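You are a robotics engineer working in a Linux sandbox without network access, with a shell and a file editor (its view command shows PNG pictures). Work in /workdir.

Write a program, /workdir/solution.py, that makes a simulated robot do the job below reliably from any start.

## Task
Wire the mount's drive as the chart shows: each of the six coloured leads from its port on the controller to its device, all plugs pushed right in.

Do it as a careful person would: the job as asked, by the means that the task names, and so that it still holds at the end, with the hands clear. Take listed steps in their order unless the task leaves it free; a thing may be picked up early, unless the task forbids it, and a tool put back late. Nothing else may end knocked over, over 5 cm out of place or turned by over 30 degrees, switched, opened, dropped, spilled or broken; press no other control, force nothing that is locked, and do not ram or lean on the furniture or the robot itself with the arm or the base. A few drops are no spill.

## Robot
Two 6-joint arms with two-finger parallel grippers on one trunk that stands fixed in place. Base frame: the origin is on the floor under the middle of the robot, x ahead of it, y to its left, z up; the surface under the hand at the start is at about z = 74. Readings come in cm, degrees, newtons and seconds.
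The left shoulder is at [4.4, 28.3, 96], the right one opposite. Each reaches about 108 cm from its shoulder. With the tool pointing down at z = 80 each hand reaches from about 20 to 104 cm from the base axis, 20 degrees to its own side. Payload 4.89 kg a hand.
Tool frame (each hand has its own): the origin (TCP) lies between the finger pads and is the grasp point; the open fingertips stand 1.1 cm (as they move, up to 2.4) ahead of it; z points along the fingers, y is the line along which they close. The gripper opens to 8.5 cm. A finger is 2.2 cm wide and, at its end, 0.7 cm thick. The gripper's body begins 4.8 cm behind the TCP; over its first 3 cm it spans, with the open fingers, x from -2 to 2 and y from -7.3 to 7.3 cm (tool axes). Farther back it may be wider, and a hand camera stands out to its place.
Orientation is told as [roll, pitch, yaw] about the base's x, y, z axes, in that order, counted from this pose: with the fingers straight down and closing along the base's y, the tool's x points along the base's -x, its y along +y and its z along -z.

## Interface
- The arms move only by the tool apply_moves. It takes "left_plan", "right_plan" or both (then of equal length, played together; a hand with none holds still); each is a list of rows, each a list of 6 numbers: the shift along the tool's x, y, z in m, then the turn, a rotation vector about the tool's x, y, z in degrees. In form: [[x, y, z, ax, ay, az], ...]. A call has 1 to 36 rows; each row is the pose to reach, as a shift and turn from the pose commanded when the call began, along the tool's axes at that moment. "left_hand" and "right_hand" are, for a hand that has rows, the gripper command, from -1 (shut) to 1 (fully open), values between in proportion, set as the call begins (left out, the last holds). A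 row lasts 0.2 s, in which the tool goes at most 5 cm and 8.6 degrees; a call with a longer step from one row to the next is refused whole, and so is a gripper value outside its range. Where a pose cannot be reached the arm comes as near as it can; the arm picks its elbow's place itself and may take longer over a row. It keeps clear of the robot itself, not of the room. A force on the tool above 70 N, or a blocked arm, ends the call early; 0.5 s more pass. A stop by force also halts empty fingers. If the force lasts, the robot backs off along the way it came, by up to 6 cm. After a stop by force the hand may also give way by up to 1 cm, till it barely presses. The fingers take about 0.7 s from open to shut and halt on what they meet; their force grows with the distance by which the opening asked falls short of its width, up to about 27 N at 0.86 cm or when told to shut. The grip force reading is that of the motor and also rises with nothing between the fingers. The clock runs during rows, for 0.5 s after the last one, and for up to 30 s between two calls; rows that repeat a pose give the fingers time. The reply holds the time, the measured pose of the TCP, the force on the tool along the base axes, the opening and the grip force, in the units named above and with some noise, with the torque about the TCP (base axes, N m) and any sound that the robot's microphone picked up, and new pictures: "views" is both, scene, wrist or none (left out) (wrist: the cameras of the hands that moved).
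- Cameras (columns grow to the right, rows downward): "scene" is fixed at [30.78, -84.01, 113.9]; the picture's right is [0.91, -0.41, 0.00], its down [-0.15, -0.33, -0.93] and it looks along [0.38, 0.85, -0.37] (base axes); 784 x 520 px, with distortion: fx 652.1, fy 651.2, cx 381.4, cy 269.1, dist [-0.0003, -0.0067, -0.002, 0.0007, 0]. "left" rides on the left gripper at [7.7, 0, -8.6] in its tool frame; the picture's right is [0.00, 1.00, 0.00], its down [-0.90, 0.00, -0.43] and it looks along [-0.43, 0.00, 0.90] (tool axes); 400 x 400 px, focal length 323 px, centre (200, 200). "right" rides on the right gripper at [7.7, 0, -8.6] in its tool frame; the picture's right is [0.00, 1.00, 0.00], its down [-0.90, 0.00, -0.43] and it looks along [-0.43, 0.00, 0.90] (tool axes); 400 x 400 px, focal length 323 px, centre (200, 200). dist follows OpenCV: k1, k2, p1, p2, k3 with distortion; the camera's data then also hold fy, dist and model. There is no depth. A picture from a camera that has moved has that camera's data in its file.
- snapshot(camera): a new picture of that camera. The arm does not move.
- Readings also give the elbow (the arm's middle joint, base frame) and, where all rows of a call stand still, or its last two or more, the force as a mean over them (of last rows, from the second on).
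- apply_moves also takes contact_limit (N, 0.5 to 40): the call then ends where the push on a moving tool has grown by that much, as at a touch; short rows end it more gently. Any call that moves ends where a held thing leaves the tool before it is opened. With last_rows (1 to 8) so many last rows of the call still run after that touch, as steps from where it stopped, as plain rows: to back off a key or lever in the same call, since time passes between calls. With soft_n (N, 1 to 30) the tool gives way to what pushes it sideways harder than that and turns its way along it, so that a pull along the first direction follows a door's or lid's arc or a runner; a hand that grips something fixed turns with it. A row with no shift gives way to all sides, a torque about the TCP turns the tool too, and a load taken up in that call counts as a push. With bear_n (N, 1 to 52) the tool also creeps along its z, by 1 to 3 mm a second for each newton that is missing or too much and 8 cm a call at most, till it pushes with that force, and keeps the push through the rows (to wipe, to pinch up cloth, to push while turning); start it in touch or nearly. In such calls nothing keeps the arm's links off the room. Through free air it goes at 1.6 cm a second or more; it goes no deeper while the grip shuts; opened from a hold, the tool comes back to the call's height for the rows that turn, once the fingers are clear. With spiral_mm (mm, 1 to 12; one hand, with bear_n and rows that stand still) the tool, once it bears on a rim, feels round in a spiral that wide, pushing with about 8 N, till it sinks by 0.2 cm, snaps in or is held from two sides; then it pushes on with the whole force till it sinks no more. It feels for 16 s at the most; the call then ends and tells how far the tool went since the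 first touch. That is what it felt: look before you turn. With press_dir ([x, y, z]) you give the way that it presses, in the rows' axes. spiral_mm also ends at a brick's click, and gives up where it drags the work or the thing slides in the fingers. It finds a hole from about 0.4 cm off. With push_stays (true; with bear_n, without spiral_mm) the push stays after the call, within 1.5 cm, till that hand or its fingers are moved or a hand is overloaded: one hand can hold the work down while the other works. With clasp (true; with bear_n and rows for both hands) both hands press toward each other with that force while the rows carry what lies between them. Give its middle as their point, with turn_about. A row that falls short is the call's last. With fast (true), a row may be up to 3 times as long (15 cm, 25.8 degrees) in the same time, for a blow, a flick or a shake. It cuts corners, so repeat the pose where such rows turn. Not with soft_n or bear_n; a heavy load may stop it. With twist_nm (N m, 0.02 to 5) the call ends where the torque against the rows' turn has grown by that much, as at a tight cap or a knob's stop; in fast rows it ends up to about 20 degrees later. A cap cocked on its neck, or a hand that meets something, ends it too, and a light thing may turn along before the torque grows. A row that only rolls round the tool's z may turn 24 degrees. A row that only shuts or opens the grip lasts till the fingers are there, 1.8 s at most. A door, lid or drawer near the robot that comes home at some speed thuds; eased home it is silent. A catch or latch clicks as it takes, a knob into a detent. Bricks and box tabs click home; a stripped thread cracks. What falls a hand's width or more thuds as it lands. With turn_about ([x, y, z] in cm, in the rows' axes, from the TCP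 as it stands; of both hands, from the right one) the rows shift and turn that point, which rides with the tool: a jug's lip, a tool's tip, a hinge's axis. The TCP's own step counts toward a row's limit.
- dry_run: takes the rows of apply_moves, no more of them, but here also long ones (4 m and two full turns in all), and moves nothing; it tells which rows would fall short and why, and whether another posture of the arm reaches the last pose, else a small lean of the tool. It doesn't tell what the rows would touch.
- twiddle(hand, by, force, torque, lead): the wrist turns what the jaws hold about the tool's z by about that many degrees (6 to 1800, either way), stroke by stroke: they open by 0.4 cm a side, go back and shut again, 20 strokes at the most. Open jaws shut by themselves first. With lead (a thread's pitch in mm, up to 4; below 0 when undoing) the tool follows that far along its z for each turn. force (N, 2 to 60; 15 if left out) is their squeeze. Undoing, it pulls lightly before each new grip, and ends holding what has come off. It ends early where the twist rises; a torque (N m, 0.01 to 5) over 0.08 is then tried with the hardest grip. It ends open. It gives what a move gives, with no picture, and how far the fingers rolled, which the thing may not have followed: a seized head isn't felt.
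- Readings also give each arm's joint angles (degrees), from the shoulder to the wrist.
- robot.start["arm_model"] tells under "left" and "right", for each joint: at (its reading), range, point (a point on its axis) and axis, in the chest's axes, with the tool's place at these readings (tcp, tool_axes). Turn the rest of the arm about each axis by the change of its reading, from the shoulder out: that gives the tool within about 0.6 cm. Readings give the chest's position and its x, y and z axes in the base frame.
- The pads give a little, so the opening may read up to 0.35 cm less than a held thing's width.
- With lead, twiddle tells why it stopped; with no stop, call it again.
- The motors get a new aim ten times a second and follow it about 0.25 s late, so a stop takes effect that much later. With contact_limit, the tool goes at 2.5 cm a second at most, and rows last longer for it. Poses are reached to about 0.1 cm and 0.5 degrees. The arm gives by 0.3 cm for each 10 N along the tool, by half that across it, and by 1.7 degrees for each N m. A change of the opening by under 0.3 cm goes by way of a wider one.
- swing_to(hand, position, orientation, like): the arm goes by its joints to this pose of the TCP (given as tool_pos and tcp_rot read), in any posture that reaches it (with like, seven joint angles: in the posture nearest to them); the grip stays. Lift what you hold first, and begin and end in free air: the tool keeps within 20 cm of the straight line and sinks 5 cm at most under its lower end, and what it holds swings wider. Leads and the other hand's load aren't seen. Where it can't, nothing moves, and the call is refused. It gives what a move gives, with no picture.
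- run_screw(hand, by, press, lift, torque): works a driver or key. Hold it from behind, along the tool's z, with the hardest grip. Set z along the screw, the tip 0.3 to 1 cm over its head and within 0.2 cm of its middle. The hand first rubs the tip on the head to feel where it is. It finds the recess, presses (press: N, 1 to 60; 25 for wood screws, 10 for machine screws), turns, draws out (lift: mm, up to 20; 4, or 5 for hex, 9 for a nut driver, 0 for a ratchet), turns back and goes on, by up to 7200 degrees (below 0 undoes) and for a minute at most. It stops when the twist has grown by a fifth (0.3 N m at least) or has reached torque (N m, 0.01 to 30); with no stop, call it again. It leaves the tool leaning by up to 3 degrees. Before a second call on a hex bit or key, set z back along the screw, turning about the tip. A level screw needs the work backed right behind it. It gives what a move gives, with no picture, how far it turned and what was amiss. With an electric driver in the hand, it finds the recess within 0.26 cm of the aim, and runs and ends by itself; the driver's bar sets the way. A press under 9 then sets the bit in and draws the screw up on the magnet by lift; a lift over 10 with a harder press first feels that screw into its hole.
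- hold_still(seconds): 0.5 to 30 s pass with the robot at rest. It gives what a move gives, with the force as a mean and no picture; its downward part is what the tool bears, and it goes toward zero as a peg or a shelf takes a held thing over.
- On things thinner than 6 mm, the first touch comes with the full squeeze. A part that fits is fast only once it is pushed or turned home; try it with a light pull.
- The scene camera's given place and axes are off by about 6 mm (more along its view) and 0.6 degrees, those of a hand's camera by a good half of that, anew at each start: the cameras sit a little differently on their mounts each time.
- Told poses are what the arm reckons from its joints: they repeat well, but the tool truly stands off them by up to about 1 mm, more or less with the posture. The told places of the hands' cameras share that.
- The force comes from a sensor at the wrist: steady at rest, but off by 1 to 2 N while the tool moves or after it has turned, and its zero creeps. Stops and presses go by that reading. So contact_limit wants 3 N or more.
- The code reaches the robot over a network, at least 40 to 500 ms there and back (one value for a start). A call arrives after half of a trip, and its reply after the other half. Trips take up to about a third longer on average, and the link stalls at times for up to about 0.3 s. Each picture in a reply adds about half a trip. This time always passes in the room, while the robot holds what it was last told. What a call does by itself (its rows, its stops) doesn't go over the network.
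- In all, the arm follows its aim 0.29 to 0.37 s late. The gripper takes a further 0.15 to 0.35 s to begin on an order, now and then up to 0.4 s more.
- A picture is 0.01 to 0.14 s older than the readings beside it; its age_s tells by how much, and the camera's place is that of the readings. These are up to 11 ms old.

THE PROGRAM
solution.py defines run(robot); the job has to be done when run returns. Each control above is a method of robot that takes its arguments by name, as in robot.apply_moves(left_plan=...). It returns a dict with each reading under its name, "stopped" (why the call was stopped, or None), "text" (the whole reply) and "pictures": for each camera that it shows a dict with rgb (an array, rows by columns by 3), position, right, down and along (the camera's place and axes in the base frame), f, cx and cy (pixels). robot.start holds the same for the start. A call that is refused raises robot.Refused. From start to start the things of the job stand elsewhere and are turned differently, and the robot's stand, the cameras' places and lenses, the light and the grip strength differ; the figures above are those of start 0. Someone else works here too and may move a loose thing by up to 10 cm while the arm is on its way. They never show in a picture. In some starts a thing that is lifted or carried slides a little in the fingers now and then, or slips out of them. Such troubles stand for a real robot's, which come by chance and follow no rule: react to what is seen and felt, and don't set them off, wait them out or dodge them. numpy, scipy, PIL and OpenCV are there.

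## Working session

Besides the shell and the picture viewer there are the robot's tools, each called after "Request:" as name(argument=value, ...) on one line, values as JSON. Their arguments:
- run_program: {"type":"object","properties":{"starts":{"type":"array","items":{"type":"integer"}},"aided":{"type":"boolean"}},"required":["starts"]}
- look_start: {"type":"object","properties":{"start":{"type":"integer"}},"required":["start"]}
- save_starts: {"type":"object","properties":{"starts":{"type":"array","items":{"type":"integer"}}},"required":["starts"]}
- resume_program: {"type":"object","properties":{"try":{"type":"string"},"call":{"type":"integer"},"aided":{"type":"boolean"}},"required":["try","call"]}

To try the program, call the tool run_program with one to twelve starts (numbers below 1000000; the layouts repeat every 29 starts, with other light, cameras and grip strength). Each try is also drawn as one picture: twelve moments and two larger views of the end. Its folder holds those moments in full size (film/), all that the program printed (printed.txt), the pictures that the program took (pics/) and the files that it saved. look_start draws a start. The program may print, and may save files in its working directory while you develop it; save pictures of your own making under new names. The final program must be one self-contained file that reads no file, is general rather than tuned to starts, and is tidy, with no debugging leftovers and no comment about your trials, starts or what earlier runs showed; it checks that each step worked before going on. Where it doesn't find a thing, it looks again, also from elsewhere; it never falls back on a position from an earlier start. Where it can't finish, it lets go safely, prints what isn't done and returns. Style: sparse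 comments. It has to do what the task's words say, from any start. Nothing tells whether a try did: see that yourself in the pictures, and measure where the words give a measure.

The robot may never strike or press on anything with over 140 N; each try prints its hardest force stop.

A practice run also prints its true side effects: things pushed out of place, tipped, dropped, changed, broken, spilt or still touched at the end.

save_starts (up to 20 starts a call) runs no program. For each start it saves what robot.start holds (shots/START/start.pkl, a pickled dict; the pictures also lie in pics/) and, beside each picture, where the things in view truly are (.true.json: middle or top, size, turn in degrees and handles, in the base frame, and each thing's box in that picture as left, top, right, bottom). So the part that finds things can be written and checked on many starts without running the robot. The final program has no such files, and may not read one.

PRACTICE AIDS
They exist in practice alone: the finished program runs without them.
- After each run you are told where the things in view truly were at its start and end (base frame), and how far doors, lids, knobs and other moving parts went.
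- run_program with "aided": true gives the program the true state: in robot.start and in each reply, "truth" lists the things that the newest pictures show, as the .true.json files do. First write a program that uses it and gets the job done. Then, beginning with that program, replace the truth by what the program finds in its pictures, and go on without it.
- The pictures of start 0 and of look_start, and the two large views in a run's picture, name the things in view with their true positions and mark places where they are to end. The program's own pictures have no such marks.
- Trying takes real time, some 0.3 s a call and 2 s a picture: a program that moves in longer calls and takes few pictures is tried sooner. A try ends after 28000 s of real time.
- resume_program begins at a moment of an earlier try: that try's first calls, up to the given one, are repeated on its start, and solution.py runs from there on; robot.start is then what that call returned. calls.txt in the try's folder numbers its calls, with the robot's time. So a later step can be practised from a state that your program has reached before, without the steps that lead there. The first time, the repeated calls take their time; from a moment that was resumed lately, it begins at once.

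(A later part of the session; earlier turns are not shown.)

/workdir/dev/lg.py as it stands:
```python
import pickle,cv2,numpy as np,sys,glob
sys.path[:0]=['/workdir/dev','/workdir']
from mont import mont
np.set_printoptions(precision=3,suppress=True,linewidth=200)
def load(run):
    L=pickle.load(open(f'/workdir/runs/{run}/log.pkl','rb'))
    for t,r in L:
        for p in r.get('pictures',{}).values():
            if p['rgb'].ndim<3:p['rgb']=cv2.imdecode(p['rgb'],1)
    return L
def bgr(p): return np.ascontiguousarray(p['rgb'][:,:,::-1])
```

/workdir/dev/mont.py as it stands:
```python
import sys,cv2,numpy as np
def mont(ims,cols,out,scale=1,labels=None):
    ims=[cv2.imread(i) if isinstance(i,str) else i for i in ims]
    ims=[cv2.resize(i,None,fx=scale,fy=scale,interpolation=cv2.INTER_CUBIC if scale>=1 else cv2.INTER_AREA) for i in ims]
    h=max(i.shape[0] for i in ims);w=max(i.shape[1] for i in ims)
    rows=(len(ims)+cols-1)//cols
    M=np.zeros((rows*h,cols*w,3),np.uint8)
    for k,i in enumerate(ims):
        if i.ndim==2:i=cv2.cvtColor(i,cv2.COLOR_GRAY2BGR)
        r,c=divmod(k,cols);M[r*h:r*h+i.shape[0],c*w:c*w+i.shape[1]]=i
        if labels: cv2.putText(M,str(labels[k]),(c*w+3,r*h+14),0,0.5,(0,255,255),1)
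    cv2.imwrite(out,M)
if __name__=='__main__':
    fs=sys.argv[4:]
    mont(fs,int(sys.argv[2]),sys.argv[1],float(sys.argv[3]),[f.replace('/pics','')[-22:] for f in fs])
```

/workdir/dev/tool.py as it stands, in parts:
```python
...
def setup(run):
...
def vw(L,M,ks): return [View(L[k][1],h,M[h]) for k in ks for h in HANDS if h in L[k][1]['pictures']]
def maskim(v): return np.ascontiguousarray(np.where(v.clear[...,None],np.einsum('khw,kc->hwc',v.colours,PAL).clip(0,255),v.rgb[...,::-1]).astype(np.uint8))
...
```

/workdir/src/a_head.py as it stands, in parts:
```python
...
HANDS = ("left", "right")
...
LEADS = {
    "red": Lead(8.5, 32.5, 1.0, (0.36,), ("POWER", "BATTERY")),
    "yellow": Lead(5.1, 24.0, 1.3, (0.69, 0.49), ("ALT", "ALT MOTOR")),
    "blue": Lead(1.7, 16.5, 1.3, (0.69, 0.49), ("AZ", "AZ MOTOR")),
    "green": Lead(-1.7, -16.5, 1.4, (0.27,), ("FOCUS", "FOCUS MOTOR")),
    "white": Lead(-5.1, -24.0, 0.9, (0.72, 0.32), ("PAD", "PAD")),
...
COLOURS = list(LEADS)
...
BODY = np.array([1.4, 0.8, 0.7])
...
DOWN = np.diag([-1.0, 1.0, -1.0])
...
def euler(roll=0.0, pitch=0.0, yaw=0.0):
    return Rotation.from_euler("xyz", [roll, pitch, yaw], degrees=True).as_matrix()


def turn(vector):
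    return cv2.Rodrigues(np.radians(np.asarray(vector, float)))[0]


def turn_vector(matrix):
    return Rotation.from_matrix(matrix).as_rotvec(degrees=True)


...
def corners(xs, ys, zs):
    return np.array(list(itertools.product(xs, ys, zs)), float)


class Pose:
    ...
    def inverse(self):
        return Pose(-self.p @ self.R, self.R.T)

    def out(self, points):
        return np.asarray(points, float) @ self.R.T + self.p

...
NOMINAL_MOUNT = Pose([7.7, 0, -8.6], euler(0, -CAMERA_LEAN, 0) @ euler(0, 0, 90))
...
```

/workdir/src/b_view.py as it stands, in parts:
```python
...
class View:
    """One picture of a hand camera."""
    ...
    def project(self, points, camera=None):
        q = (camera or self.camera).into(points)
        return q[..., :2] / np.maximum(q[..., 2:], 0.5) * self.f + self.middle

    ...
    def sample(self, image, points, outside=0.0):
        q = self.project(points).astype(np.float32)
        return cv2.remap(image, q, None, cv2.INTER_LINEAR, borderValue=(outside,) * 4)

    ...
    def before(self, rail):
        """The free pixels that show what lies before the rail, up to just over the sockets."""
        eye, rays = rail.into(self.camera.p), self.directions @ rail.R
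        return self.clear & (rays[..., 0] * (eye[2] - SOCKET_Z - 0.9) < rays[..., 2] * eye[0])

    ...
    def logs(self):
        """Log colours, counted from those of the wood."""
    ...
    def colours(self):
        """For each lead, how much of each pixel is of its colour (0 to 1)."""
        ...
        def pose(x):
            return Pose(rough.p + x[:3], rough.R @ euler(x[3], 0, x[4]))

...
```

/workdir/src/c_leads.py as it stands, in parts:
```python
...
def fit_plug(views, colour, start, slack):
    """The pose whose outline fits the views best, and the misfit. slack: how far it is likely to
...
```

```bash
cd /workdir && ls runs dev v | head -120; cat runs/007_start5/log.txt; python3 dev/mont.py v/m.png 2 1 start0/pics/000_scene.png shots/5/pics/000_scene.png shots/9/pics/000_scene.png shots/19/pics/000_scene.png
```

```text
dev:
base.py
cal.py
cal2.py
cal5.pkl
lg.py
mont.py
rail0.py
t.py
tool.py

runs:
002_start1
004_start0
005_start0
005_start29
005_start58
006_start0
007_start17
007_start19
007_start3
007_start5

v:
a.png
b.png
c.png
[3] rough [84.62 -6.   74.  ] 0.000 0.789
[13] mount left [ 7.83 -0.13 -8.32 -0.29  0.16  0.11] 4018 0.114 0.074
[13] mount right [ 8.11  0.24 -8.45 -0.34  0.03  0.44] 1096 0.171 0.090
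[18] rail left [84.47 -5.96 74.02] [-0.08 -0.    0.03] [-0.16  0.04  0.02] 13 0.169 0.381
[18]  by socket {-5.1: [-0.0, -0.4], -1.7: [-0.0, -0.1], 1.7: [0.1, 0.0], 5.1: [0.0, 0.1], 8.5: [0.0, 0.2], 16.5: [-0.1, 0.0], 24.0: [0.1, -0.1], 32.5: [0.0, -0.0]}
[18] rail right [84.41 -5.98 74.  ] [0.01 0.   0.06] [-0.21  0.02 -0.  ] 14 0.122 0.440
[18]  by socket {-32.5: [-0.1, 0.0], -24.0: [0.2, -0.0], -16.5: [0.1, -0.1], -8.5: [-0.1, 0.1], -5.1: [-0.1, -0.0], -1.7: [-0.1, 0.1], 1.7: [-0.0, -0.1], 5.1: [-0.0, 0.1]}
[23] {'stopped': None, 'text': 'left hand would fall short: row 1 (row 1: joint 3 at its end (1 is at the shoulder); short by 16.9 cm and 2.0 degrees; no clear posture reaches the last pose from here)', 'left hand would fall short': 'row 1 (row 1: joint 3 at its end (1 is at the shoulder); short by 16.9 cm and 2.0 degrees; no clear posture reaches the last pose from here)', 'truth': [{'name': 'red lead', 'centre': [65.6, 9.9, 74.4], 'corners': [[59.7, 13.0, 74.6], [59.3, 7.1, 74.3], [74.6, 6.7, 74.7], [74.7, 13.1, 74.7]], 'top_z': 74.7}, {'name': 'red plug', 'centre': [76.8, 13.1, 74.7], 'size': [1.6, 1.4, 4.8], 'yaw': -91.0, 'tilt': 90, 'foot_top_z': [74.0, 75.4]}, {'name': 'red plug', 'centre': [76.8, 6.7, 74.7], 'size': [1.6, 1.4, 4.8], 'yaw': -91.0, 'tilt': 90, 'foot_top_z': [74.0, 75.4]}, {'name': 'yellow lead', 'centre': [58.1, 16.0, 74.3], 'corners': [[51.3, 18.3, 74.2], [50.7, 14.2, 74.2], [67.1, 12.5, 74.7], [67.3, 18.9, 74.7]], 'top_z': 74.7}, {'name': 'yellow plug', 'centre': [69.6, 18.9, 74.7], 'size': [1.6, 1.4, 5.1], 'yaw': -91.0, 'tilt': 90, 'foot_top_z': [74.0, 75.4]}, {'name': 'yellow plug', 'centre': [69.5, 12.5, 74.7], 'size': [1.6, 1.4, 5.1], 'yaw': -91.0, 'tilt': 90, 'foot_top_z': [74.0, 75.4]}, {'name': 'blue lead', 'centre': [65.5, -15.5, 74.8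], 'corners': [[59.0, -14.0, 74.5], [60.8, -20.1, 74.8], [75.2, -16.0, 74.7], [73.0, -10.0, 74.7]], 'top_z': 75.6}, {'name': 'blue plug', 'centre': [75.2, -9.2, 74.7], 'size': [1.6, 1.4, 5.1], 'yaw': -69.0, 'tilt': 90, 'foot_top_z': [74.0, 75.4]}, {'name': 'blue plug', 'centre': [77.4, -15.2, 74.7], 'size': [1.6, 1.4, 5.1], 'yaw': -69.0, 'tilt': 90, 'foot_top_z': [74.0, 75.4]}, {'name': 'green lead', 'centre': [64.8, 0.0, 74.3], 'corners': [[57.5, -1.6, 74.2], [73.5, -4.2, 74.7], [74.2, 2.2, 74.7], [58.1, 3.0, 74.2]], 'top_z': 74.7}, {'name': 'green plug', 'centre': [76.6, 2.0, 74.7], 'size': [1.6, 1.4, 5.2], 'yaw': -96.0, 'tilt': 90, 'foot_top_z': [74.0, 75.4]}, {'name': 'green plug', 'centre': [75.9, -4.4, 74.7], 'size': [1.6, 1.4, 5.2], 'yaw': -96.0, 'tilt': 90, 'foot_top_z': [74.0, 75.4]}, {'name': 'white lead', 'centre': [62.4, -38.8, 74.3], 'corners': [[55.1, -37.7, 74.2], [55.8, -42.2, 74.2], [71.9, -40.5, 74.7], [70.8, -34.1, 74.7]], 'top_z': 74.7}, {'name': 'white plug', 'centre': [73.0, -33.8, 74.7], 'size': [1.6, 1.4, 4.7], 'yaw': -81.0, 'tilt': 90, 'foot_top_z': [74.0, 75.4]}, {'name': 'white plug', 'centre': [74.0, -40.1, 74.7], 'size': [1.6, 1.4, 4.7], 'yaw': -81.0, 'tilt': 90, 'foot_top_z': [74.0, 75.4]}, {'name': 'purple lead', 'centre': [57.2, -15.6, 74.3], 'corners': [[49.8, -16.6, 74.2], [65.9, -19.9, 74.7], [66.7, -13.5, 74.7], [50.7, -12.6, 74.2]], 'top_z': 74.7}], 'pictures': {}}
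[24] {'stopped': None, 'text': 'every row is in reach', 'every row is in reach': '', 'truth': [{'name': 'red lead', 'centre': [65.6, 9.9, 74.4], 'corners': [[59.7, 13.0, 74.6], [59.3, 7.1, 74.3], [74.6, 6.7, 74.7], [74.7, 13.1, 74.7]], 'top_z': 74.7}, {'name': 'red plug', 'centre': [76.8, 13.1, 74.7], 'size': [1.6, 1.4, 4.8], 'yaw': -91.0, 'tilt': 90, 'foot_top_z': [74.0, 75.4]}, {'name': 'red plug', 'centre': [76.8, 6.7, 74.7], 'size': [1.6, 1.4, 4.8], 'yaw': -91.0, 'tilt': 90, 'foot_top_z': [74.0, 75.4]}, {'name': 'yellow lead', 'centre': [58.1, 16.0, 74.3], 'corners': [[51.3, 18.3, 74.2], [50.7, 14.2, 74.2], [67.1, 12.5, 74.7], [67.3, 18.9, 74.7]], 'top_z': 74.7}, {'name': 'yellow plug', 'centre': [69.6, 18.9, 74.7], 'size': [1.6, 1.4, 5.1], 'yaw': -91.0, 'tilt': 90, 'foot_top_z': [74.0, 75.4]}, {'name': 'yellow plug', 'centre': [69.5, 12.5, 74.7], 'size': [1.6, 1.4, 5.1], 'yaw': -91.0, 'tilt': 90, 'foot_top_z': [74.0, 75.4]}, {'name': 'blue lead', 'centre': [65.5, -15.5, 74.8], 'corners': [[59.0, -14.0, 74.5], [60.8, -20.1, 74.8], [75.2, -16.0, 74.7], [73.0, -10.0, 74.7]], 'top_z': 75.6}, {'name': 'blue plug', 'centre': [75.2, -9.2, 74.7], 'size': [1.6, 1.4, 5.1], 'yaw': -69.0, 'tilt': 90, 'foot_top_z': [74.0, 75.4]}, {'name': 'blue plug', 'centre': [77.4, -15.2, 74.7], 'size': [1.6, 1.4, 5.1], 'yaw': -69.0, 'tilt': 90, 'foot_top_z': [74.0, 75.4]}, {'name': 'green lead', 'centre': [64.8, 0.0, 74.3], 'corners': [[57.5, -1.6, 74.2], [73.5, -4.2, 74.7], [74.2, 2.2, 74.7], [58.1, 3.0, 74.2]], 'top_z': 74.7}, {'name': 'green plug', 'centre': [76.6, 2.0, 74.7], 'size': [1.6, 1.4, 5.2], 'yaw': -96.0, 'tilt': 90, 'foot_top_z': [74.0, 75.4]}, {'name': 'green plug', 'centre': [75.9, -4.4, 74.7], 'size': [1.6, 1.4, 5.2], 'yaw': -96.0, 'tilt': 90, 'foot_top_z': [74.0, 75.4]}, {'name':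 'white lead', 'centre': [62.4, -38.8, 74.3], 'corners': [[55.1, -37.7, 74.2], [55.8, -42.2, 74.2], [71.9, -40.5, 74.7], [70.8, -34.1, 74.7]], 'top_z': 74.7}, {'name': 'white plug', 'centre': [73.0, -33.8, 74.7], 'size': [1.6, 1.4, 4.7], 'yaw': -81.0, 'tilt': 90, 'foot_top_z': [74.0, 75.4]}, {'name': 'white plug', 'centre': [74.0, -40.1, 74.7], 'size': [1.6, 1.4, 4.7], 'yaw': -81.0, 'tilt': 90, 'foot_top_z': [74.0, 75.4]}, {'name': 'purple lead', 'centre': [57.2, -15.6, 74.3], 'corners': [[49.8, -16.6, 74.2], [65.9, -19.9, 74.7], [66.7, -13.5, 74.7], [50.7, -12.6, 74.2]], 'top_z': 74.7}], 'pictures': {}}
[24] real 49.159 cpu 2.876
```

View /workdir/v/m.png

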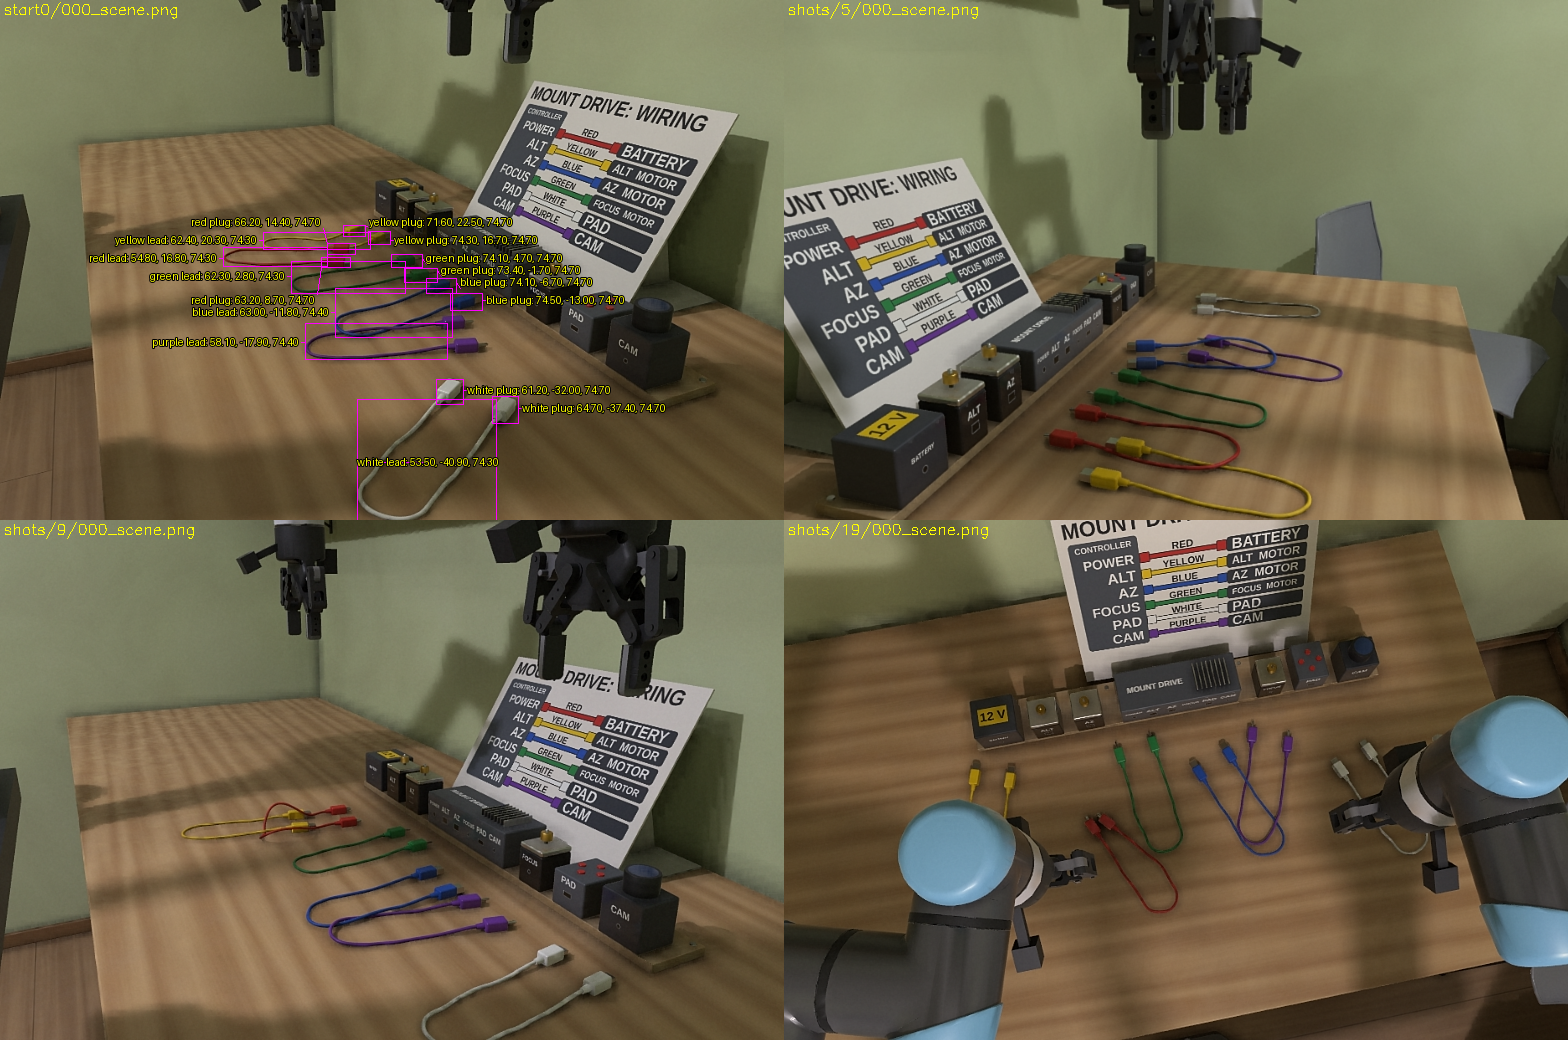

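```bash
cd /workdir/dev && cat t.py | head -40; python3 - <<'E'
from tool import *
L=load('006_start0')
ims=[];lab=[]
for k,(t,r) in enumerate(L):
    for c,p in r.get('pictures',{}).items():
        if c!='scene' and k>0: ims.append(bgr(p));lab.append(f'{k} {t} {c}')
print(lab)
mont(ims[:20],5,'/workdir/v/a.png',0.9,lab)
E
```

```text
from tool import *
ims=[]
for s in(3,5,17,19):
    L,M,RL=setup(f'007_start{s}')
    ks=[k for k,(t,r) in enumerate(L) if 'survey' in t]
    t0=time.time();sc=Scene(vw(L,M,ks),RL['left'],(-42,-55),(0,55),.25);print(s,time.time()-t0)
    T=sum([truth(L[k][1]) for k in ks],[])
    o=[]
    for c,score,p,top in sc.found:
        t=min([t for t in T if t[0]==c] or T,key=lambda t:norm(t[1].p-p.p))[1]
        e=t.into(p.p)
        o.append(f"{c[0]} {score:.2f}/{top:.2f} "+(f"{e.round(1)} {heading(t.R.T@p.R[:,0]):.0f}" if norm(e)<2 else f'FALSE{sc.rail.into(p.p).round()}'))
    print('; '.join(o)); print([np.percentile(p[:,2],[5,25,50]).round(2).tolist() for p in sc.points.values()])
    ims.append(topview(sc))
mont(ims,2,'../v/a.png')
['1 down right', '2 shut right', '3 lift right', '4 pre right', '5 pre right', '19 done right', '20 open right', '21 up right', '22 above left', '23 down left', '24 shut left', '25 lift left', '26 pre left', '27 pre left', '40 done left', '41 open left', '42 up left', '43 above left', '44 down left', '45 shut left', '46 lift left', '47 pre left', '48 pre left', '50 done left', '51 open left', '52 up left', '53 above right', '54 down right', '55 shut right', '56 lift right', '57 pre right', '58 pre right', '60 done right', '61 open right', '62 up right', '63 above right', '64 down right', '65 shut right', '66 lift right', '67 pre right', '68 pre right', '79 done right', '80 open right', '81 up right']
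```

View /workdir/v/a.png

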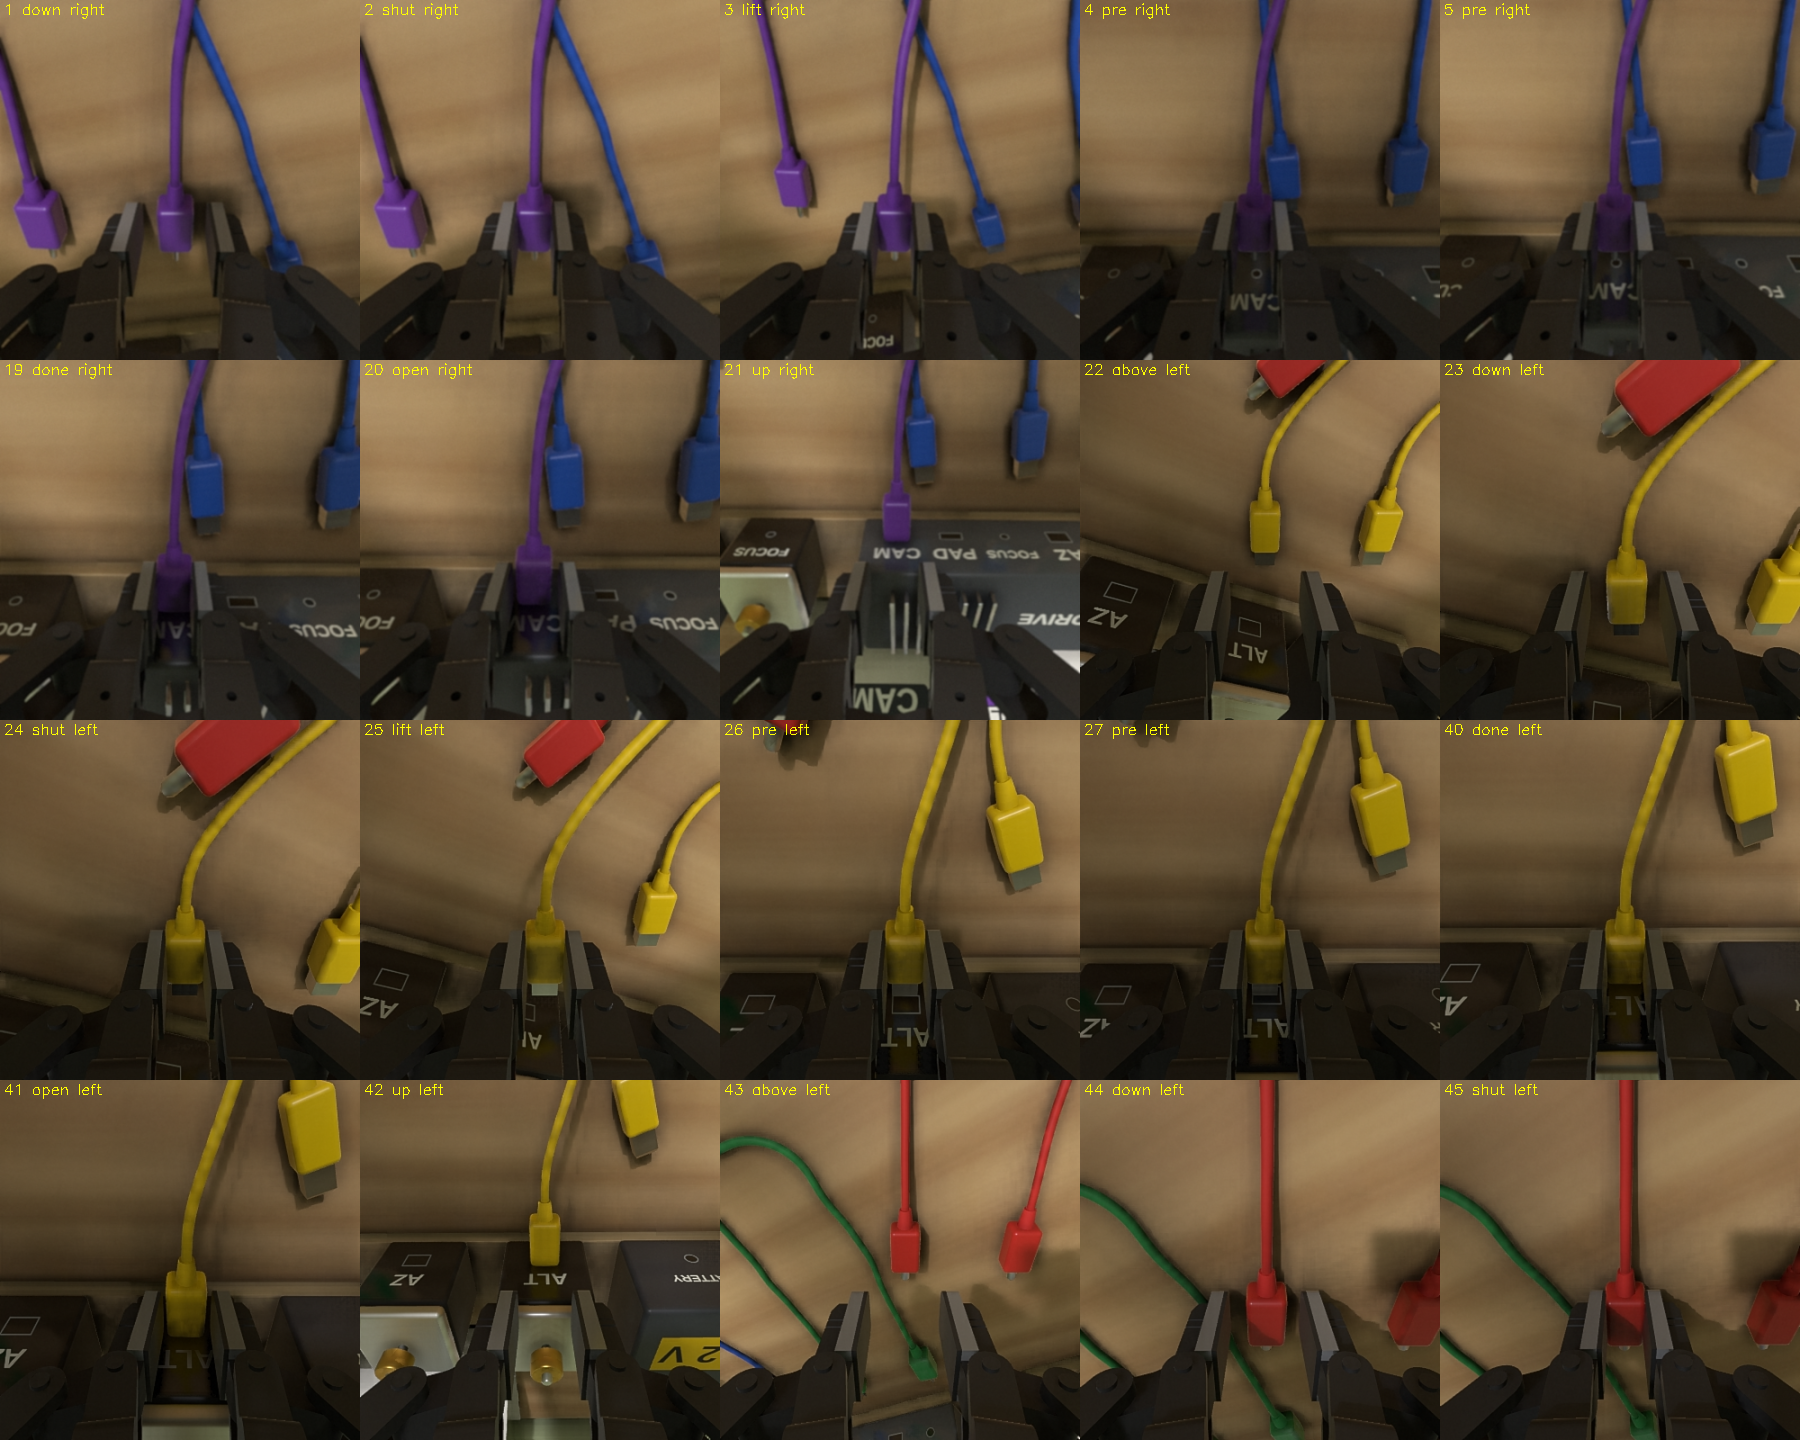

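```bash
cd /workdir/dev && python3 - <<'E'
from tool import *
ims=[]
for s in (3,5,17,19):
    L,M,RL=setup(f'007_start{s}')
    ks=[k for k,(t,r) in enumerate(L) if 'survey' in t]
    V=[v for v in vw(L,M,ks) if v.hand=='right']
    for v in V[2:4]:
        ims+= [v.rgb[...,::-1].copy(),maskim(v)]
    v=V[3]
    for nm,p in (('front',[0,-3.4,2.4]),('front2',[0,3.4,2.4]),('board',[-.5,0,1.4]),('table',[-4,-3,0])):
        print(s,nm,v.sample(v.logs,RL['right'].out([[p]]))[0,0],end=' | ')
    m=V[1].colours[4]>0.9
    print('white',np.percentile(V[1].logs[m&V[1].before(RL['right'])],[10,50,90],axis=0).round(2).tolist())
mont(ims,4,'/workdir/v/a.png',1)
for h in HANDS: print([(j['range']) for j in L[0][1]['arm_model'][h]['joints']] if 'joints' in L[0][1]['arm_model'][h] else L[0][1]['arm_model'][h])
E
```

```text
3 front [-1.   -0.87 -0.66] | 3 front2 [-0.71 -0.51 -0.13] | 3 board [-0.48 -0.46 -0.48] | 3 table [-0.33 -0.35 -0.29] | white [[-0.43, -0.26, 0.15], [0.24, 0.42, 0.7], [0.49, 0.67, 1.03]]
5 front [-1.04 -0.89 -0.66] | 5 front2 [-0.83 -0.63 -0.29] | 5 board [-0.57 -0.55 -0.58] | 5 table [-0.34 -0.36 -0.42] | white [[-0.31, -0.13, 0.13], [0.09, 0.27, 0.5], [0.38, 0.57, 0.88]]
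17 front [-1.2  -1.04 -0.82] | 17 front2 [-1.23 -1.04 -0.8 ] | 17 board [-0.8  -0.79 -0.86] | 17 table [-1.2  -0.85 -0.17] | white [[-0.15, 0.01, 0.18], [0.13, 0.32, 0.56], [0.45, 0.65, 0.98]]
19 front [-0.93 -0.77 -0.56] | 19 front2 [-0.62 -0.43 -0.07] | 19 board [-0.37 -0.36 -0.37] | 19 table [-0.05 -0.07 -0.08] | white [[-0.17, -0.02, 0.17], [0.11, 0.31, 0.54], [0.27, 0.46, 0.75]]
{'at': [15.75, 15.37, 0.0, 81.32, 96.68, 90.0, 15.75], 'range': [[-170.0, 170.0], [-95.0, 112.0], [0.0, 0.0], [2.0, 164.0], [-66.0, 273.0], [-170.0, 170.0], [-175.0, 175.0]], 'point': [[6.0, 42.0, 0.0], [2.25, 28.72, 0.0], [2.25, 28.72, 0.0], [16.65, 38.27, 40.98], [54.12, 27.7, 36.42], [50.67, 15.47, 36.42], [60.3, 12.76, 26.42]], 'axis': [[0.0, 0.0, -1.0], [0.2715, 0.9624, 0.0], [0.0, 0.0, 0.0], [0.2715, 0.9624, 0.0], [-0.2715, -0.9624, 0.0], [0.9624, -0.2715, 0.0], [0.0, 0.0001, 1.0]], 'slides': [False, False, False, False, False, False, False], 'tcp': [60.3, 12.76, 12.22], 'tool_axes': [[-1.0, 0.0, 0.0], [0.0, 1.0, -0.0001], [0.0, -0.0001, -1.0]]}
{'at': [-0.05, 6.56, 0.0, 90.46, 96.94, 90.09, -0.06], 'range': [[-170.0, 170.0], [-95.0, 112.0], [0.0, 0.0], [2.0, 164.0], [-66.0, 273.0], [-170.0, 170.0], [-175.0, 175.0]], 'point': [[6.0, -42.0, 0.0], [6.01, -28.2, 0.0], [6.01, -28.2, 0.0], [10.85, -41.3, 42.22], [49.76, -41.34, 37.43], [49.77, -28.64, 37.43], [59.76, -28.66, 27.42]], 'axis': [[0.0, 0.0, 1.0], [0.0008, 1.0, 0.0], [0.0, 0.0, 0.0], [0.0008, 1.0, 0.0], [-0.0008, -1.0, 0.0], [-1.0, 0.0008, 0.0014], [-0.0014, -0.0015, -1.0]], 'slides': [False, False, False, False, False, False, False], 'tcp': [59.74, -28.68, 13.21], 'tool_axes': [[-1.0, -0.0002, 0.0014], [-0.0002, 1.0, -0.0015], [-0.0014, -0.0015, -1.0]]}
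```

View /workdir/v/a.png

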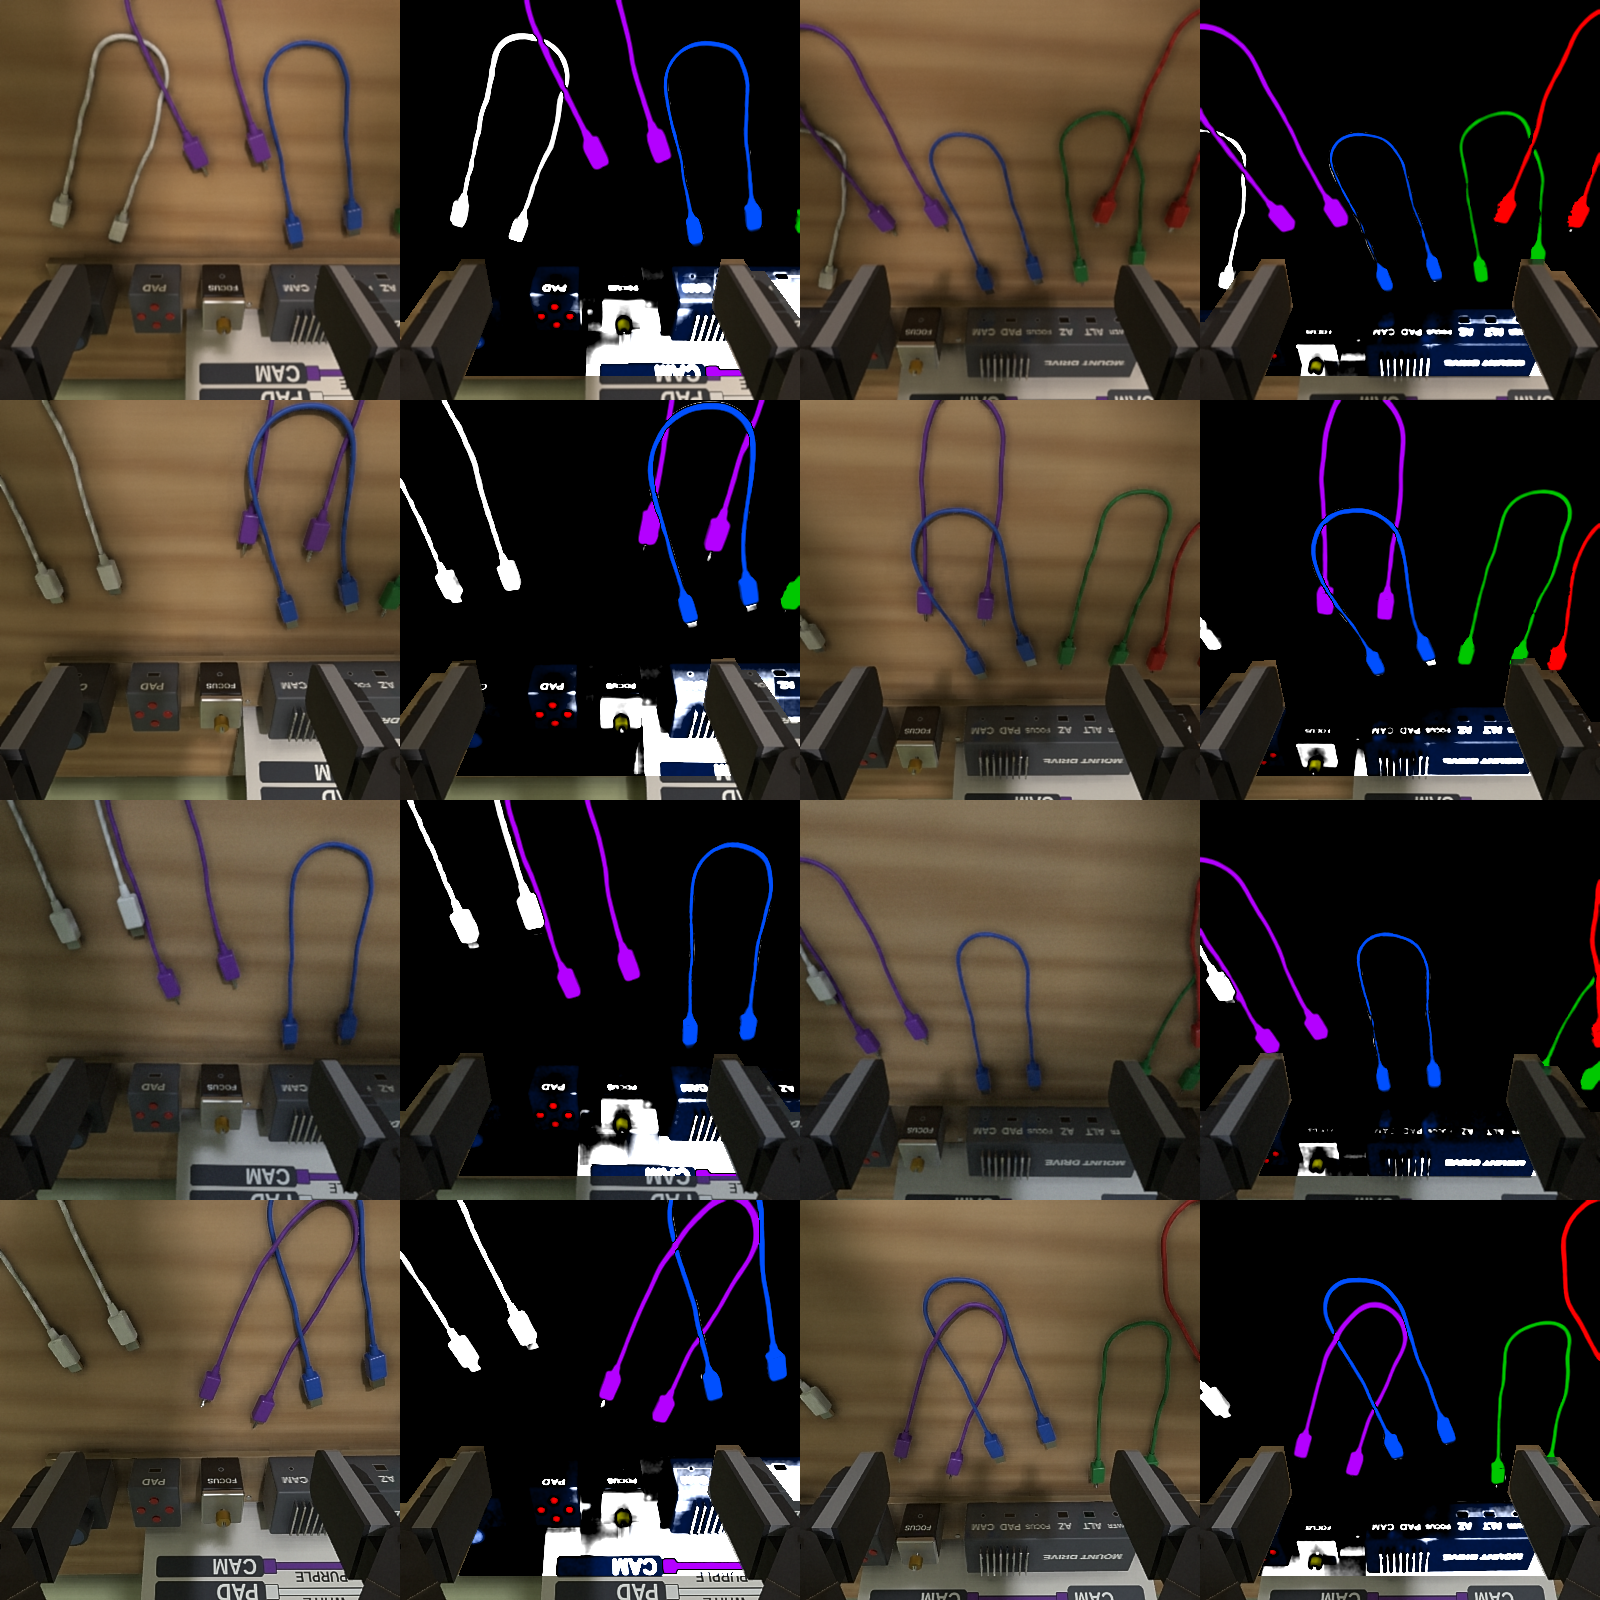

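```bash
cd /workdir/dev && python3 - <<'E'
from tool import *
L=load('006_start0')
C=pickle.load(open('cal5.pkl','rb'));print(C if len(str(C))<1500 else list(C))
for k,(t,r) in enumerate(L):
    if k==0: continue
    h='right' if k<22 or k>52 else 'left'
    if t in('pre','in','done','open') and k<51: print(k,t,r[h+'_tool_pos'],r[h+'_tcp_rot'],r.get(h+'_mean force'),r[h+'_contact_force'],r[h+'_opening'],r.get('heard'),r['stopped'])
print(L[49][1]['text'][:1500])
E
```

```text
{('005_start0', 'left'): array([ 7.3 , -0.17, -8.05,  0.04, -0.19,  0.13]), ('005_start0', 'right'): array([ 7.71,  0.25, -9.4 , -0.09,  0.03, -0.15]), ('005_start29', 'left'): array([ 7.63,  0.11, -8.92, -0.2 ,  0.18, -0.07]), ('005_start29', 'right'): array([ 7.92, -0.01, -8.85,  0.28, -0.24, -0.02]), ('005_start58', 'left'): array([ 7.44, -0.31, -9.  , -0.35,  0.03, -0.15]), ('005_start58', 'right'): array([ 7.9 , -0.17, -8.9 , -0.07,  0.1 , -0.2 ])}
4 pre [74.91, -14.52, 79.53] [0.1, -12.2, -0.2] [1.05, -0.28, 0.18] [0.1, -0.8, 0.3] 1.58 None None
5 pre [75.86, -14.53, 79.56] [0.2, -11.8, 0.1] [0.28, -0.42, 0.04] [0.2, -0.5, 0.2] 1.58 None None
6 in [76.08, -14.53, 79.55] [0.2, -11.8, 0.1] [0.06, -0.47, -0.27] [0.0, -0.5, -0.3] 1.58 None None
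7 in [76.31, -14.49, 79.54] [0.2, -11.8, 0.1] [0.03, -0.45, -0.03] [0.1, -0.4, 0.1] 1.58 None None
8 in [76.46, -14.46, 79.54] [0.3, -11.8, 0.2] [-0.66, 0.49, 0.15] [-1.0, 1.6, 0.1] 1.58 None None
9 in [76.61, -14.49, 79.54] [0.3, -11.7, 0.2] [-2.42, 1.47, 0.37] [-2.4, 1.1, 0.3] 1.58 None None
10 in [76.86, -14.49, 79.53] [0.3, -11.8, 0.2] [-2.13, 1.39, 0.38] [-1.3, 1.6, 0.1] 1.58 None None
11 in [76.95, -14.47, 79.55] [0.2, -11.6, 0.1] [-3.56, 0.84, 0.95] [-3.6, 0.5, 1.0] 1.58 None None
12 in [77.04, -14.45, 79.56] [0.2, -11.5, 0.2] [-5.93, 0.98, 1.51] [-5.9, 1.2, 1.5] 1.58 None None
13 in [77.19, -14.46, 79.57] [0.3, -11.4, 0.2] [-8.93, 1.27, 1.21] [-8.9, 1.4, 1.1] 1.58 None None
14 in [77.47, -14.45, 79.53] [0.2, -11.4, 0.1] [-8.85, 0.29, 0.5] [-8.5, 0.4, 0.6] 1.58 None None
15 in [77.62, -14.47, 79.57] [0.2, -11.4, 0.1] [-9.35, 0.52, 0.71] [-10.2, 0.1, 1.0] 1.58 snap None
16 in [77.63, -14.47, 79.58] [0.2, -11.2, 0.1] [-16.23, -0.56, 2.24] [-17.2, -0.9, 2.6] 1.58 None None
17 in [77.64, -14.47, 79.58] [0.2, -11.1, 0.1] [-19.71, -0.2, 3.07] [-19.5, -0.2, 3.0] 1.58 None None
18 in [77.66, -14.47, 79.58] [0.1, -10.7, 0.1] [-26.04, -1.19, 3.94] [-26.2, -1.3, 4.2] 1.58 None None
19 done [77.66, -14.47, 79.58] [0.1, -10.7, 0.1] [-26.12, -1.09, 3.93] [-26.4, -1.0, 4.1] 1.58 None None
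20 open [78.02, -14.43, 79.63] [0.3, -11.4, 0.1] [-10.44, 1.32, 2.86] [-9.5, 1.6, 2.8] 2.31 None None
26 pre [75.11, 18.02, 79.5] [0.0, -12.2, 0.2] [-0.49, -0.31, -0.62] [-0.4, -0.3, -0.3] 1.58 None None
27 pre [75.92, 17.96, 79.5] [0.0, -12.2, 0.2] [-0.48, -0.01, -0.79] [-0.6, 0.1, -0.8] 1.58 None None
28 in [76.13, 17.97, 79.49] [0.0, -12.2, 0.2] [-0.53, -0.24, -0.65] [-0.6, -0.6, -0.7] 1.58 None None
29 in [76.36, 18.0, 79.49] [0.0, -12.2, 0.2] [-0.64, 0.21, -0.79] [-0.9, 0.1, -1.0] 1.58 None None
30 in [76.52, 18.02, 79.53] [0.0, -12.1, 0.3] [-2.89, 1.1, 0.38] [-3.2, 1.3, 0.2] 1.58 None None
31 in [76.64, 18.03, 79.5] [0.1, -12.0, 0.4] [-4.51, 2.35, 0.14] [-4.7, 2.3, 0.2] 1.58 None None
32 in [76.88, 18.04, 79.53] [0.1, -12.0, 0.3] [-3.91, 1.22, -0.35] [-3.7, 1.0, -0.5] 1.58 None None
33 in [77.02, 18.04, 79.51] [0.1, -11.9, 0.3] [-7.02, 1.38, 0.32] [-7.2, 1.0, 0.2] 1.58 None None
34 in [77.12, 18.04, 79.54] [0.1, -11.7, 0.3] [-9.31, 1.59, 0.23] [-9.7, 1.4, 0.0] 1.58 None None
35 in [77.33, 18.03, 79.53] [0.1, -11.7, 0.3] [-10.55, 2.65, 0.36] [-9.6, 2.5, -0.1] 1.58 None None
36 in [77.56, 18.06, 79.52] [0.1, -11.7, 0.3] [-9.82, 2.75, -0.01] [-9.9, 2.7, 0.1] 1.58 snap None
37 in [77.6, 18.06, 79.53] [0.2, -11.6, 0.3] [-13.64, 3.39, 1.28] [-13.7, 3.5, 1.3] 1.58 None None
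38 in [77.62, 18.07, 79.55] [0.2, -11.2, 0.3] [-20.73, 3.73, 2.92] [-21.1, 3.8, 3.2] 1.58 None None
39 in [77.63, 18.07, 79.56] [0.2, -11.1, 0.2] [-24.98, 2.9, 3.73] [-25.3, 3.0, 3.9] 1.58 None None
40 done [77.63, 18.07, 79.56] [0.2, -11.1, 0.2] [-25.22, 2.74, 3.72] [-25.0, 2.9, 3.9] 1.58 None None
41 open [77.95, 18.0, 79.63] [-0.1, -11.5, 0.3] [-12.16, 2.23, 2.53] [-12.0, 2.3, 2.4] 2.31 None None
47 pre [75.32, 2.77, 79.63] [-0.1, -12.0, 0.2] [0.16, -0.32, -0.51] [-0.6, 0.0, -0.1] 1.58 None None
48 pre [76.26, 2.68, 79.54] [-0.1, -12.0, 0.2] [-0.46, 0.07, -0.83] [-0.5, 0.0, -0.7] 1.58 None None
49 in [77.62, 2.58, 79.61] [0.3, -8.7, 0.0] [-8.19, 0.02, -0.18] [-3.0, 1.1, 0.6] 1.58 snap stopped in row 3 (left hand): it sank and bears again, or is held from two sides; the commanded pose is now the measured one
50 done [77.62, 2.58, 79.61] [0.3, -8.7, 0.0] [-1.61, 0.47, -0.46] [-1.7, 0.4, -0.6] 1.58 None None
t: 86.8
left_tool_pos: [77.62, 2.58, 79.61]
left_tcp_rot: [0.3, -8.7, 0.0]
left_contact_force: [-3.0, 1.1, 0.6]
left_mean force: [-8.19, 0.02, -0.18]
left_ft_torque: [-0.04, -0.1, 0.0]
left_opening: 1.58
left_grip_force: 26.7
left_joint angles: [20.4, 52.5, 0.0, 67.7, 128.3, 93.3, 20.2]
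left_elbow: [37.4, 29.61, 121.91]
right_tool_pos: [77.95, -14.47, 84.54]
right_tcp_rot: [-0.3, -12.4, 0.2]
right_contact_force: [0.8, -0.4, 0.3]
right_mean force: [0.56, -0.63, 0.22]
right_ft_torque: [0.05, 0.06, 0.0]
right_opening: 2.28
right_grip_force: 0.0
right_joint angles: [11.8, 42.0, 0.0, 81.3, 135.4, 92.8, 11.4]
right_elbow: [33.68, -35.5, 127.6]
left joints allow a turn about the tool's z of: [190.0, -150.0]
the left tool went since the first touch: [0.75, -0.02, 0.12]
chest position: [-0.01, 0.01, 95.99]
chest axes: [[1.0, 0.0, 0.0001], [0.0, 1.0, 0.0], [-0.0001, 0.0, 1.0]]
heard: snap
stopped in row 3 (left hand): it sank and bears again, or is held from two sides; the commanded pose is now the measured one
```

```bash
cd /workdir/dev && cat >> tool.py <<'E'
def crop(v,pose,colour=None,k=4,r=50,mask=False):
    im=maskim(v) if mask else (255*(v.rgb[...,::-1]/255)**.7).astype(np.uint8)
    c=v.project(pose.p)
    A=np.array([[k,0,k*(r-c[0])],[0,k,k*(r-c[1])]])
    o=cv2.warpAffine(np.ascontiguousarray(im),A,(2*r*k,2*r*k),flags=cv2.INTER_CUBIC)
    P=corners((-1,1),(-1,1),(-1,1))*BODY
    q=(v.project(pose.out(P))-c+r)*k
    for i,j in itertools.combinations(range(8),2):
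        if (P[i]!=P[j]).sum()==1: cv2.line(o,tuple(q[i].astype(int)),tuple(q[j].astype(int)),(0,255,0) if colour!='green' else (0,0,255),1)
    if colour:
        q=(v.project(pose.out([[1.4+LEADS[colour].tip,0,0],[-2.4,0,0]]))-c+r)*k
        for a in q: cv2.circle(o,tuple(a.astype(int)),2,(255,0,255),-1)
    return o
E
python3 - <<'E'
from tool import *
L=load('006_start0')
C=pickle.load(open('cal5.pkl','rb'))
M={h:Pose(C['005_start0',h][:3],NOMINAL_MOUNT.R@turn(C['005_start0',h][3:])) for h in HANDS}
R=euler(0,-12,0)@DOWN
G=Pose(-R@[0,0,2.1]-[0.1,0,0],R).inverse()
ims=[]
for k,(t,r) in enumerate(L):
    if t in('down','shut','pre','done') and k not in(4,26,47,57,67):
        h='right' if k<22 or k>52 else 'left'
        v=View(r,h,M[h]);P=v.tool@G
        c=COLOURS[np.argmax([v.sample(m,P.p[None,None])[0,0] for m in v.colours])]
        t0=time.time();F,mis=fit_plug([v],c,P,(.3,.1,.03,0,3,3))
        e=P.inverse()@F
        print(k,t,c,e.p,turn_vector(e.R).round(1),round(mis,3),round(fit_plug.bias,2),F.p,round(time.time()-t0,2))
        ims+=[crop(v,F,c,k=2,r=55),crop(v,F,c,k=2,r=55,mask=True)]
mont(ims,8,'../v/a.png')
E
```

```text
1 down purple [-0.16  0.03 -0.07] [  0.  -16.8  -0.3] 0.021 -0.72 [ 69.67 -18.02  74.66] 0.09
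2 shut purple [ 0.   -0.03 -0.25] [ -0.  -39.4  -1.2] 0.018 -0.25 [ 69.8  -18.12  74.52] 0.06
5 pre purple [-0.01 -0.03 -0.23] [ -0.  -40.7  -1.1] 0.028 -0.62 [ 76.39 -14.55  77.28] 0.07
19 done purple [ 0.03 -0.07  0.02] [ -0.  -29.2  -1.7] 0.038 0.07 [ 78.19 -14.53  77.54] 0.04
23 down yellow [ 0.05  0.08 -0.36] [ -0.  -14.8  -0.4] 0.029 -0.57 [74.2  16.74 74.4 ] 0.09
24 shut yellow [ 0.03 -0.02 -0.34] [  0.  -13.8  -1.3] 0.029 -0.52 [74.22 16.64 74.42] 0.07
27 pre yellow [ 0.11 -0.03 -0.43] [  0.  -14.6  -1.1] 0.039 -0.44 [76.57 17.94 77.02] 0.08
40 done yellow [-0.05 -0.08 -0.17] [  0.  -39.6  -3.1] 0.075 -0.1 [78.08 18.   77.33] 0.07
44 down red [-0.1   0.05 -0.05] [ 0.  -4.3 -0. ] 0.031 -0.71 [63.11  8.8  74.69] 0.04
45 shut red [ 0.16 -0.04 -0.37] [  0.  -15.5  -1.6] 0.059 -0.36 [63.3   8.61 74.36] 0.07
48 pre red [ 0.2  -0.01 -0.48] [  0.  -40.3  -1.1] 0.065 -0.38 [77.    2.67 77.01] 0.08
50 done red [ 0.16  0.07 -0.44] [  0.  -39.5   1.7] 0.167 -0.43 [78.18  2.67 77.08] 0.08
54 down blue [-0.01 -0.02 -0.05] [ -0.  -10.7   0.2] 0.023 -0.73 [73.98 -6.72 74.61] 0.05
55 shut blue [-0.11 -0.02 -0.04] [  0.  -39.6  -0.2] 0.021 -0.76 [73.89 -6.74 74.63] 0.07
58 pre blue [ 0.06 -0.05 -0.02] [ -0.  -36.7  -0.4] 0.023 -0.33 [75.28 -4.76 77.65] 0.04
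60 done blue [ 0.06 -0.06 -0.01] [  0.  -36.8  -0.6] 0.023 -0.28 [75.04 -5.44 77.47] 0.04
64 down white [ 0.02 -0.08 -0.03] [  0.  -24.6   0.4] 0.032 0.13 [ 64.78 -37.37  74.67] 0.06
65 shut white [-0.    0.07 -0.02] [  0.  -39.2   2.4] 0.053 0.67 [ 64.69 -37.26  74.69] 0.04
68 pre white [-0.02  0.05 -0.12] [ -0.  -40.3   3.8] 0.055 0.41 [ 76.88 -29.92  77.27] 0.05
79 done white [-0.09  0.09 -0.08] [  0.  -40.4   4.3] 0.067 0.18 [ 78.03 -29.85  77.38] 0.06
```

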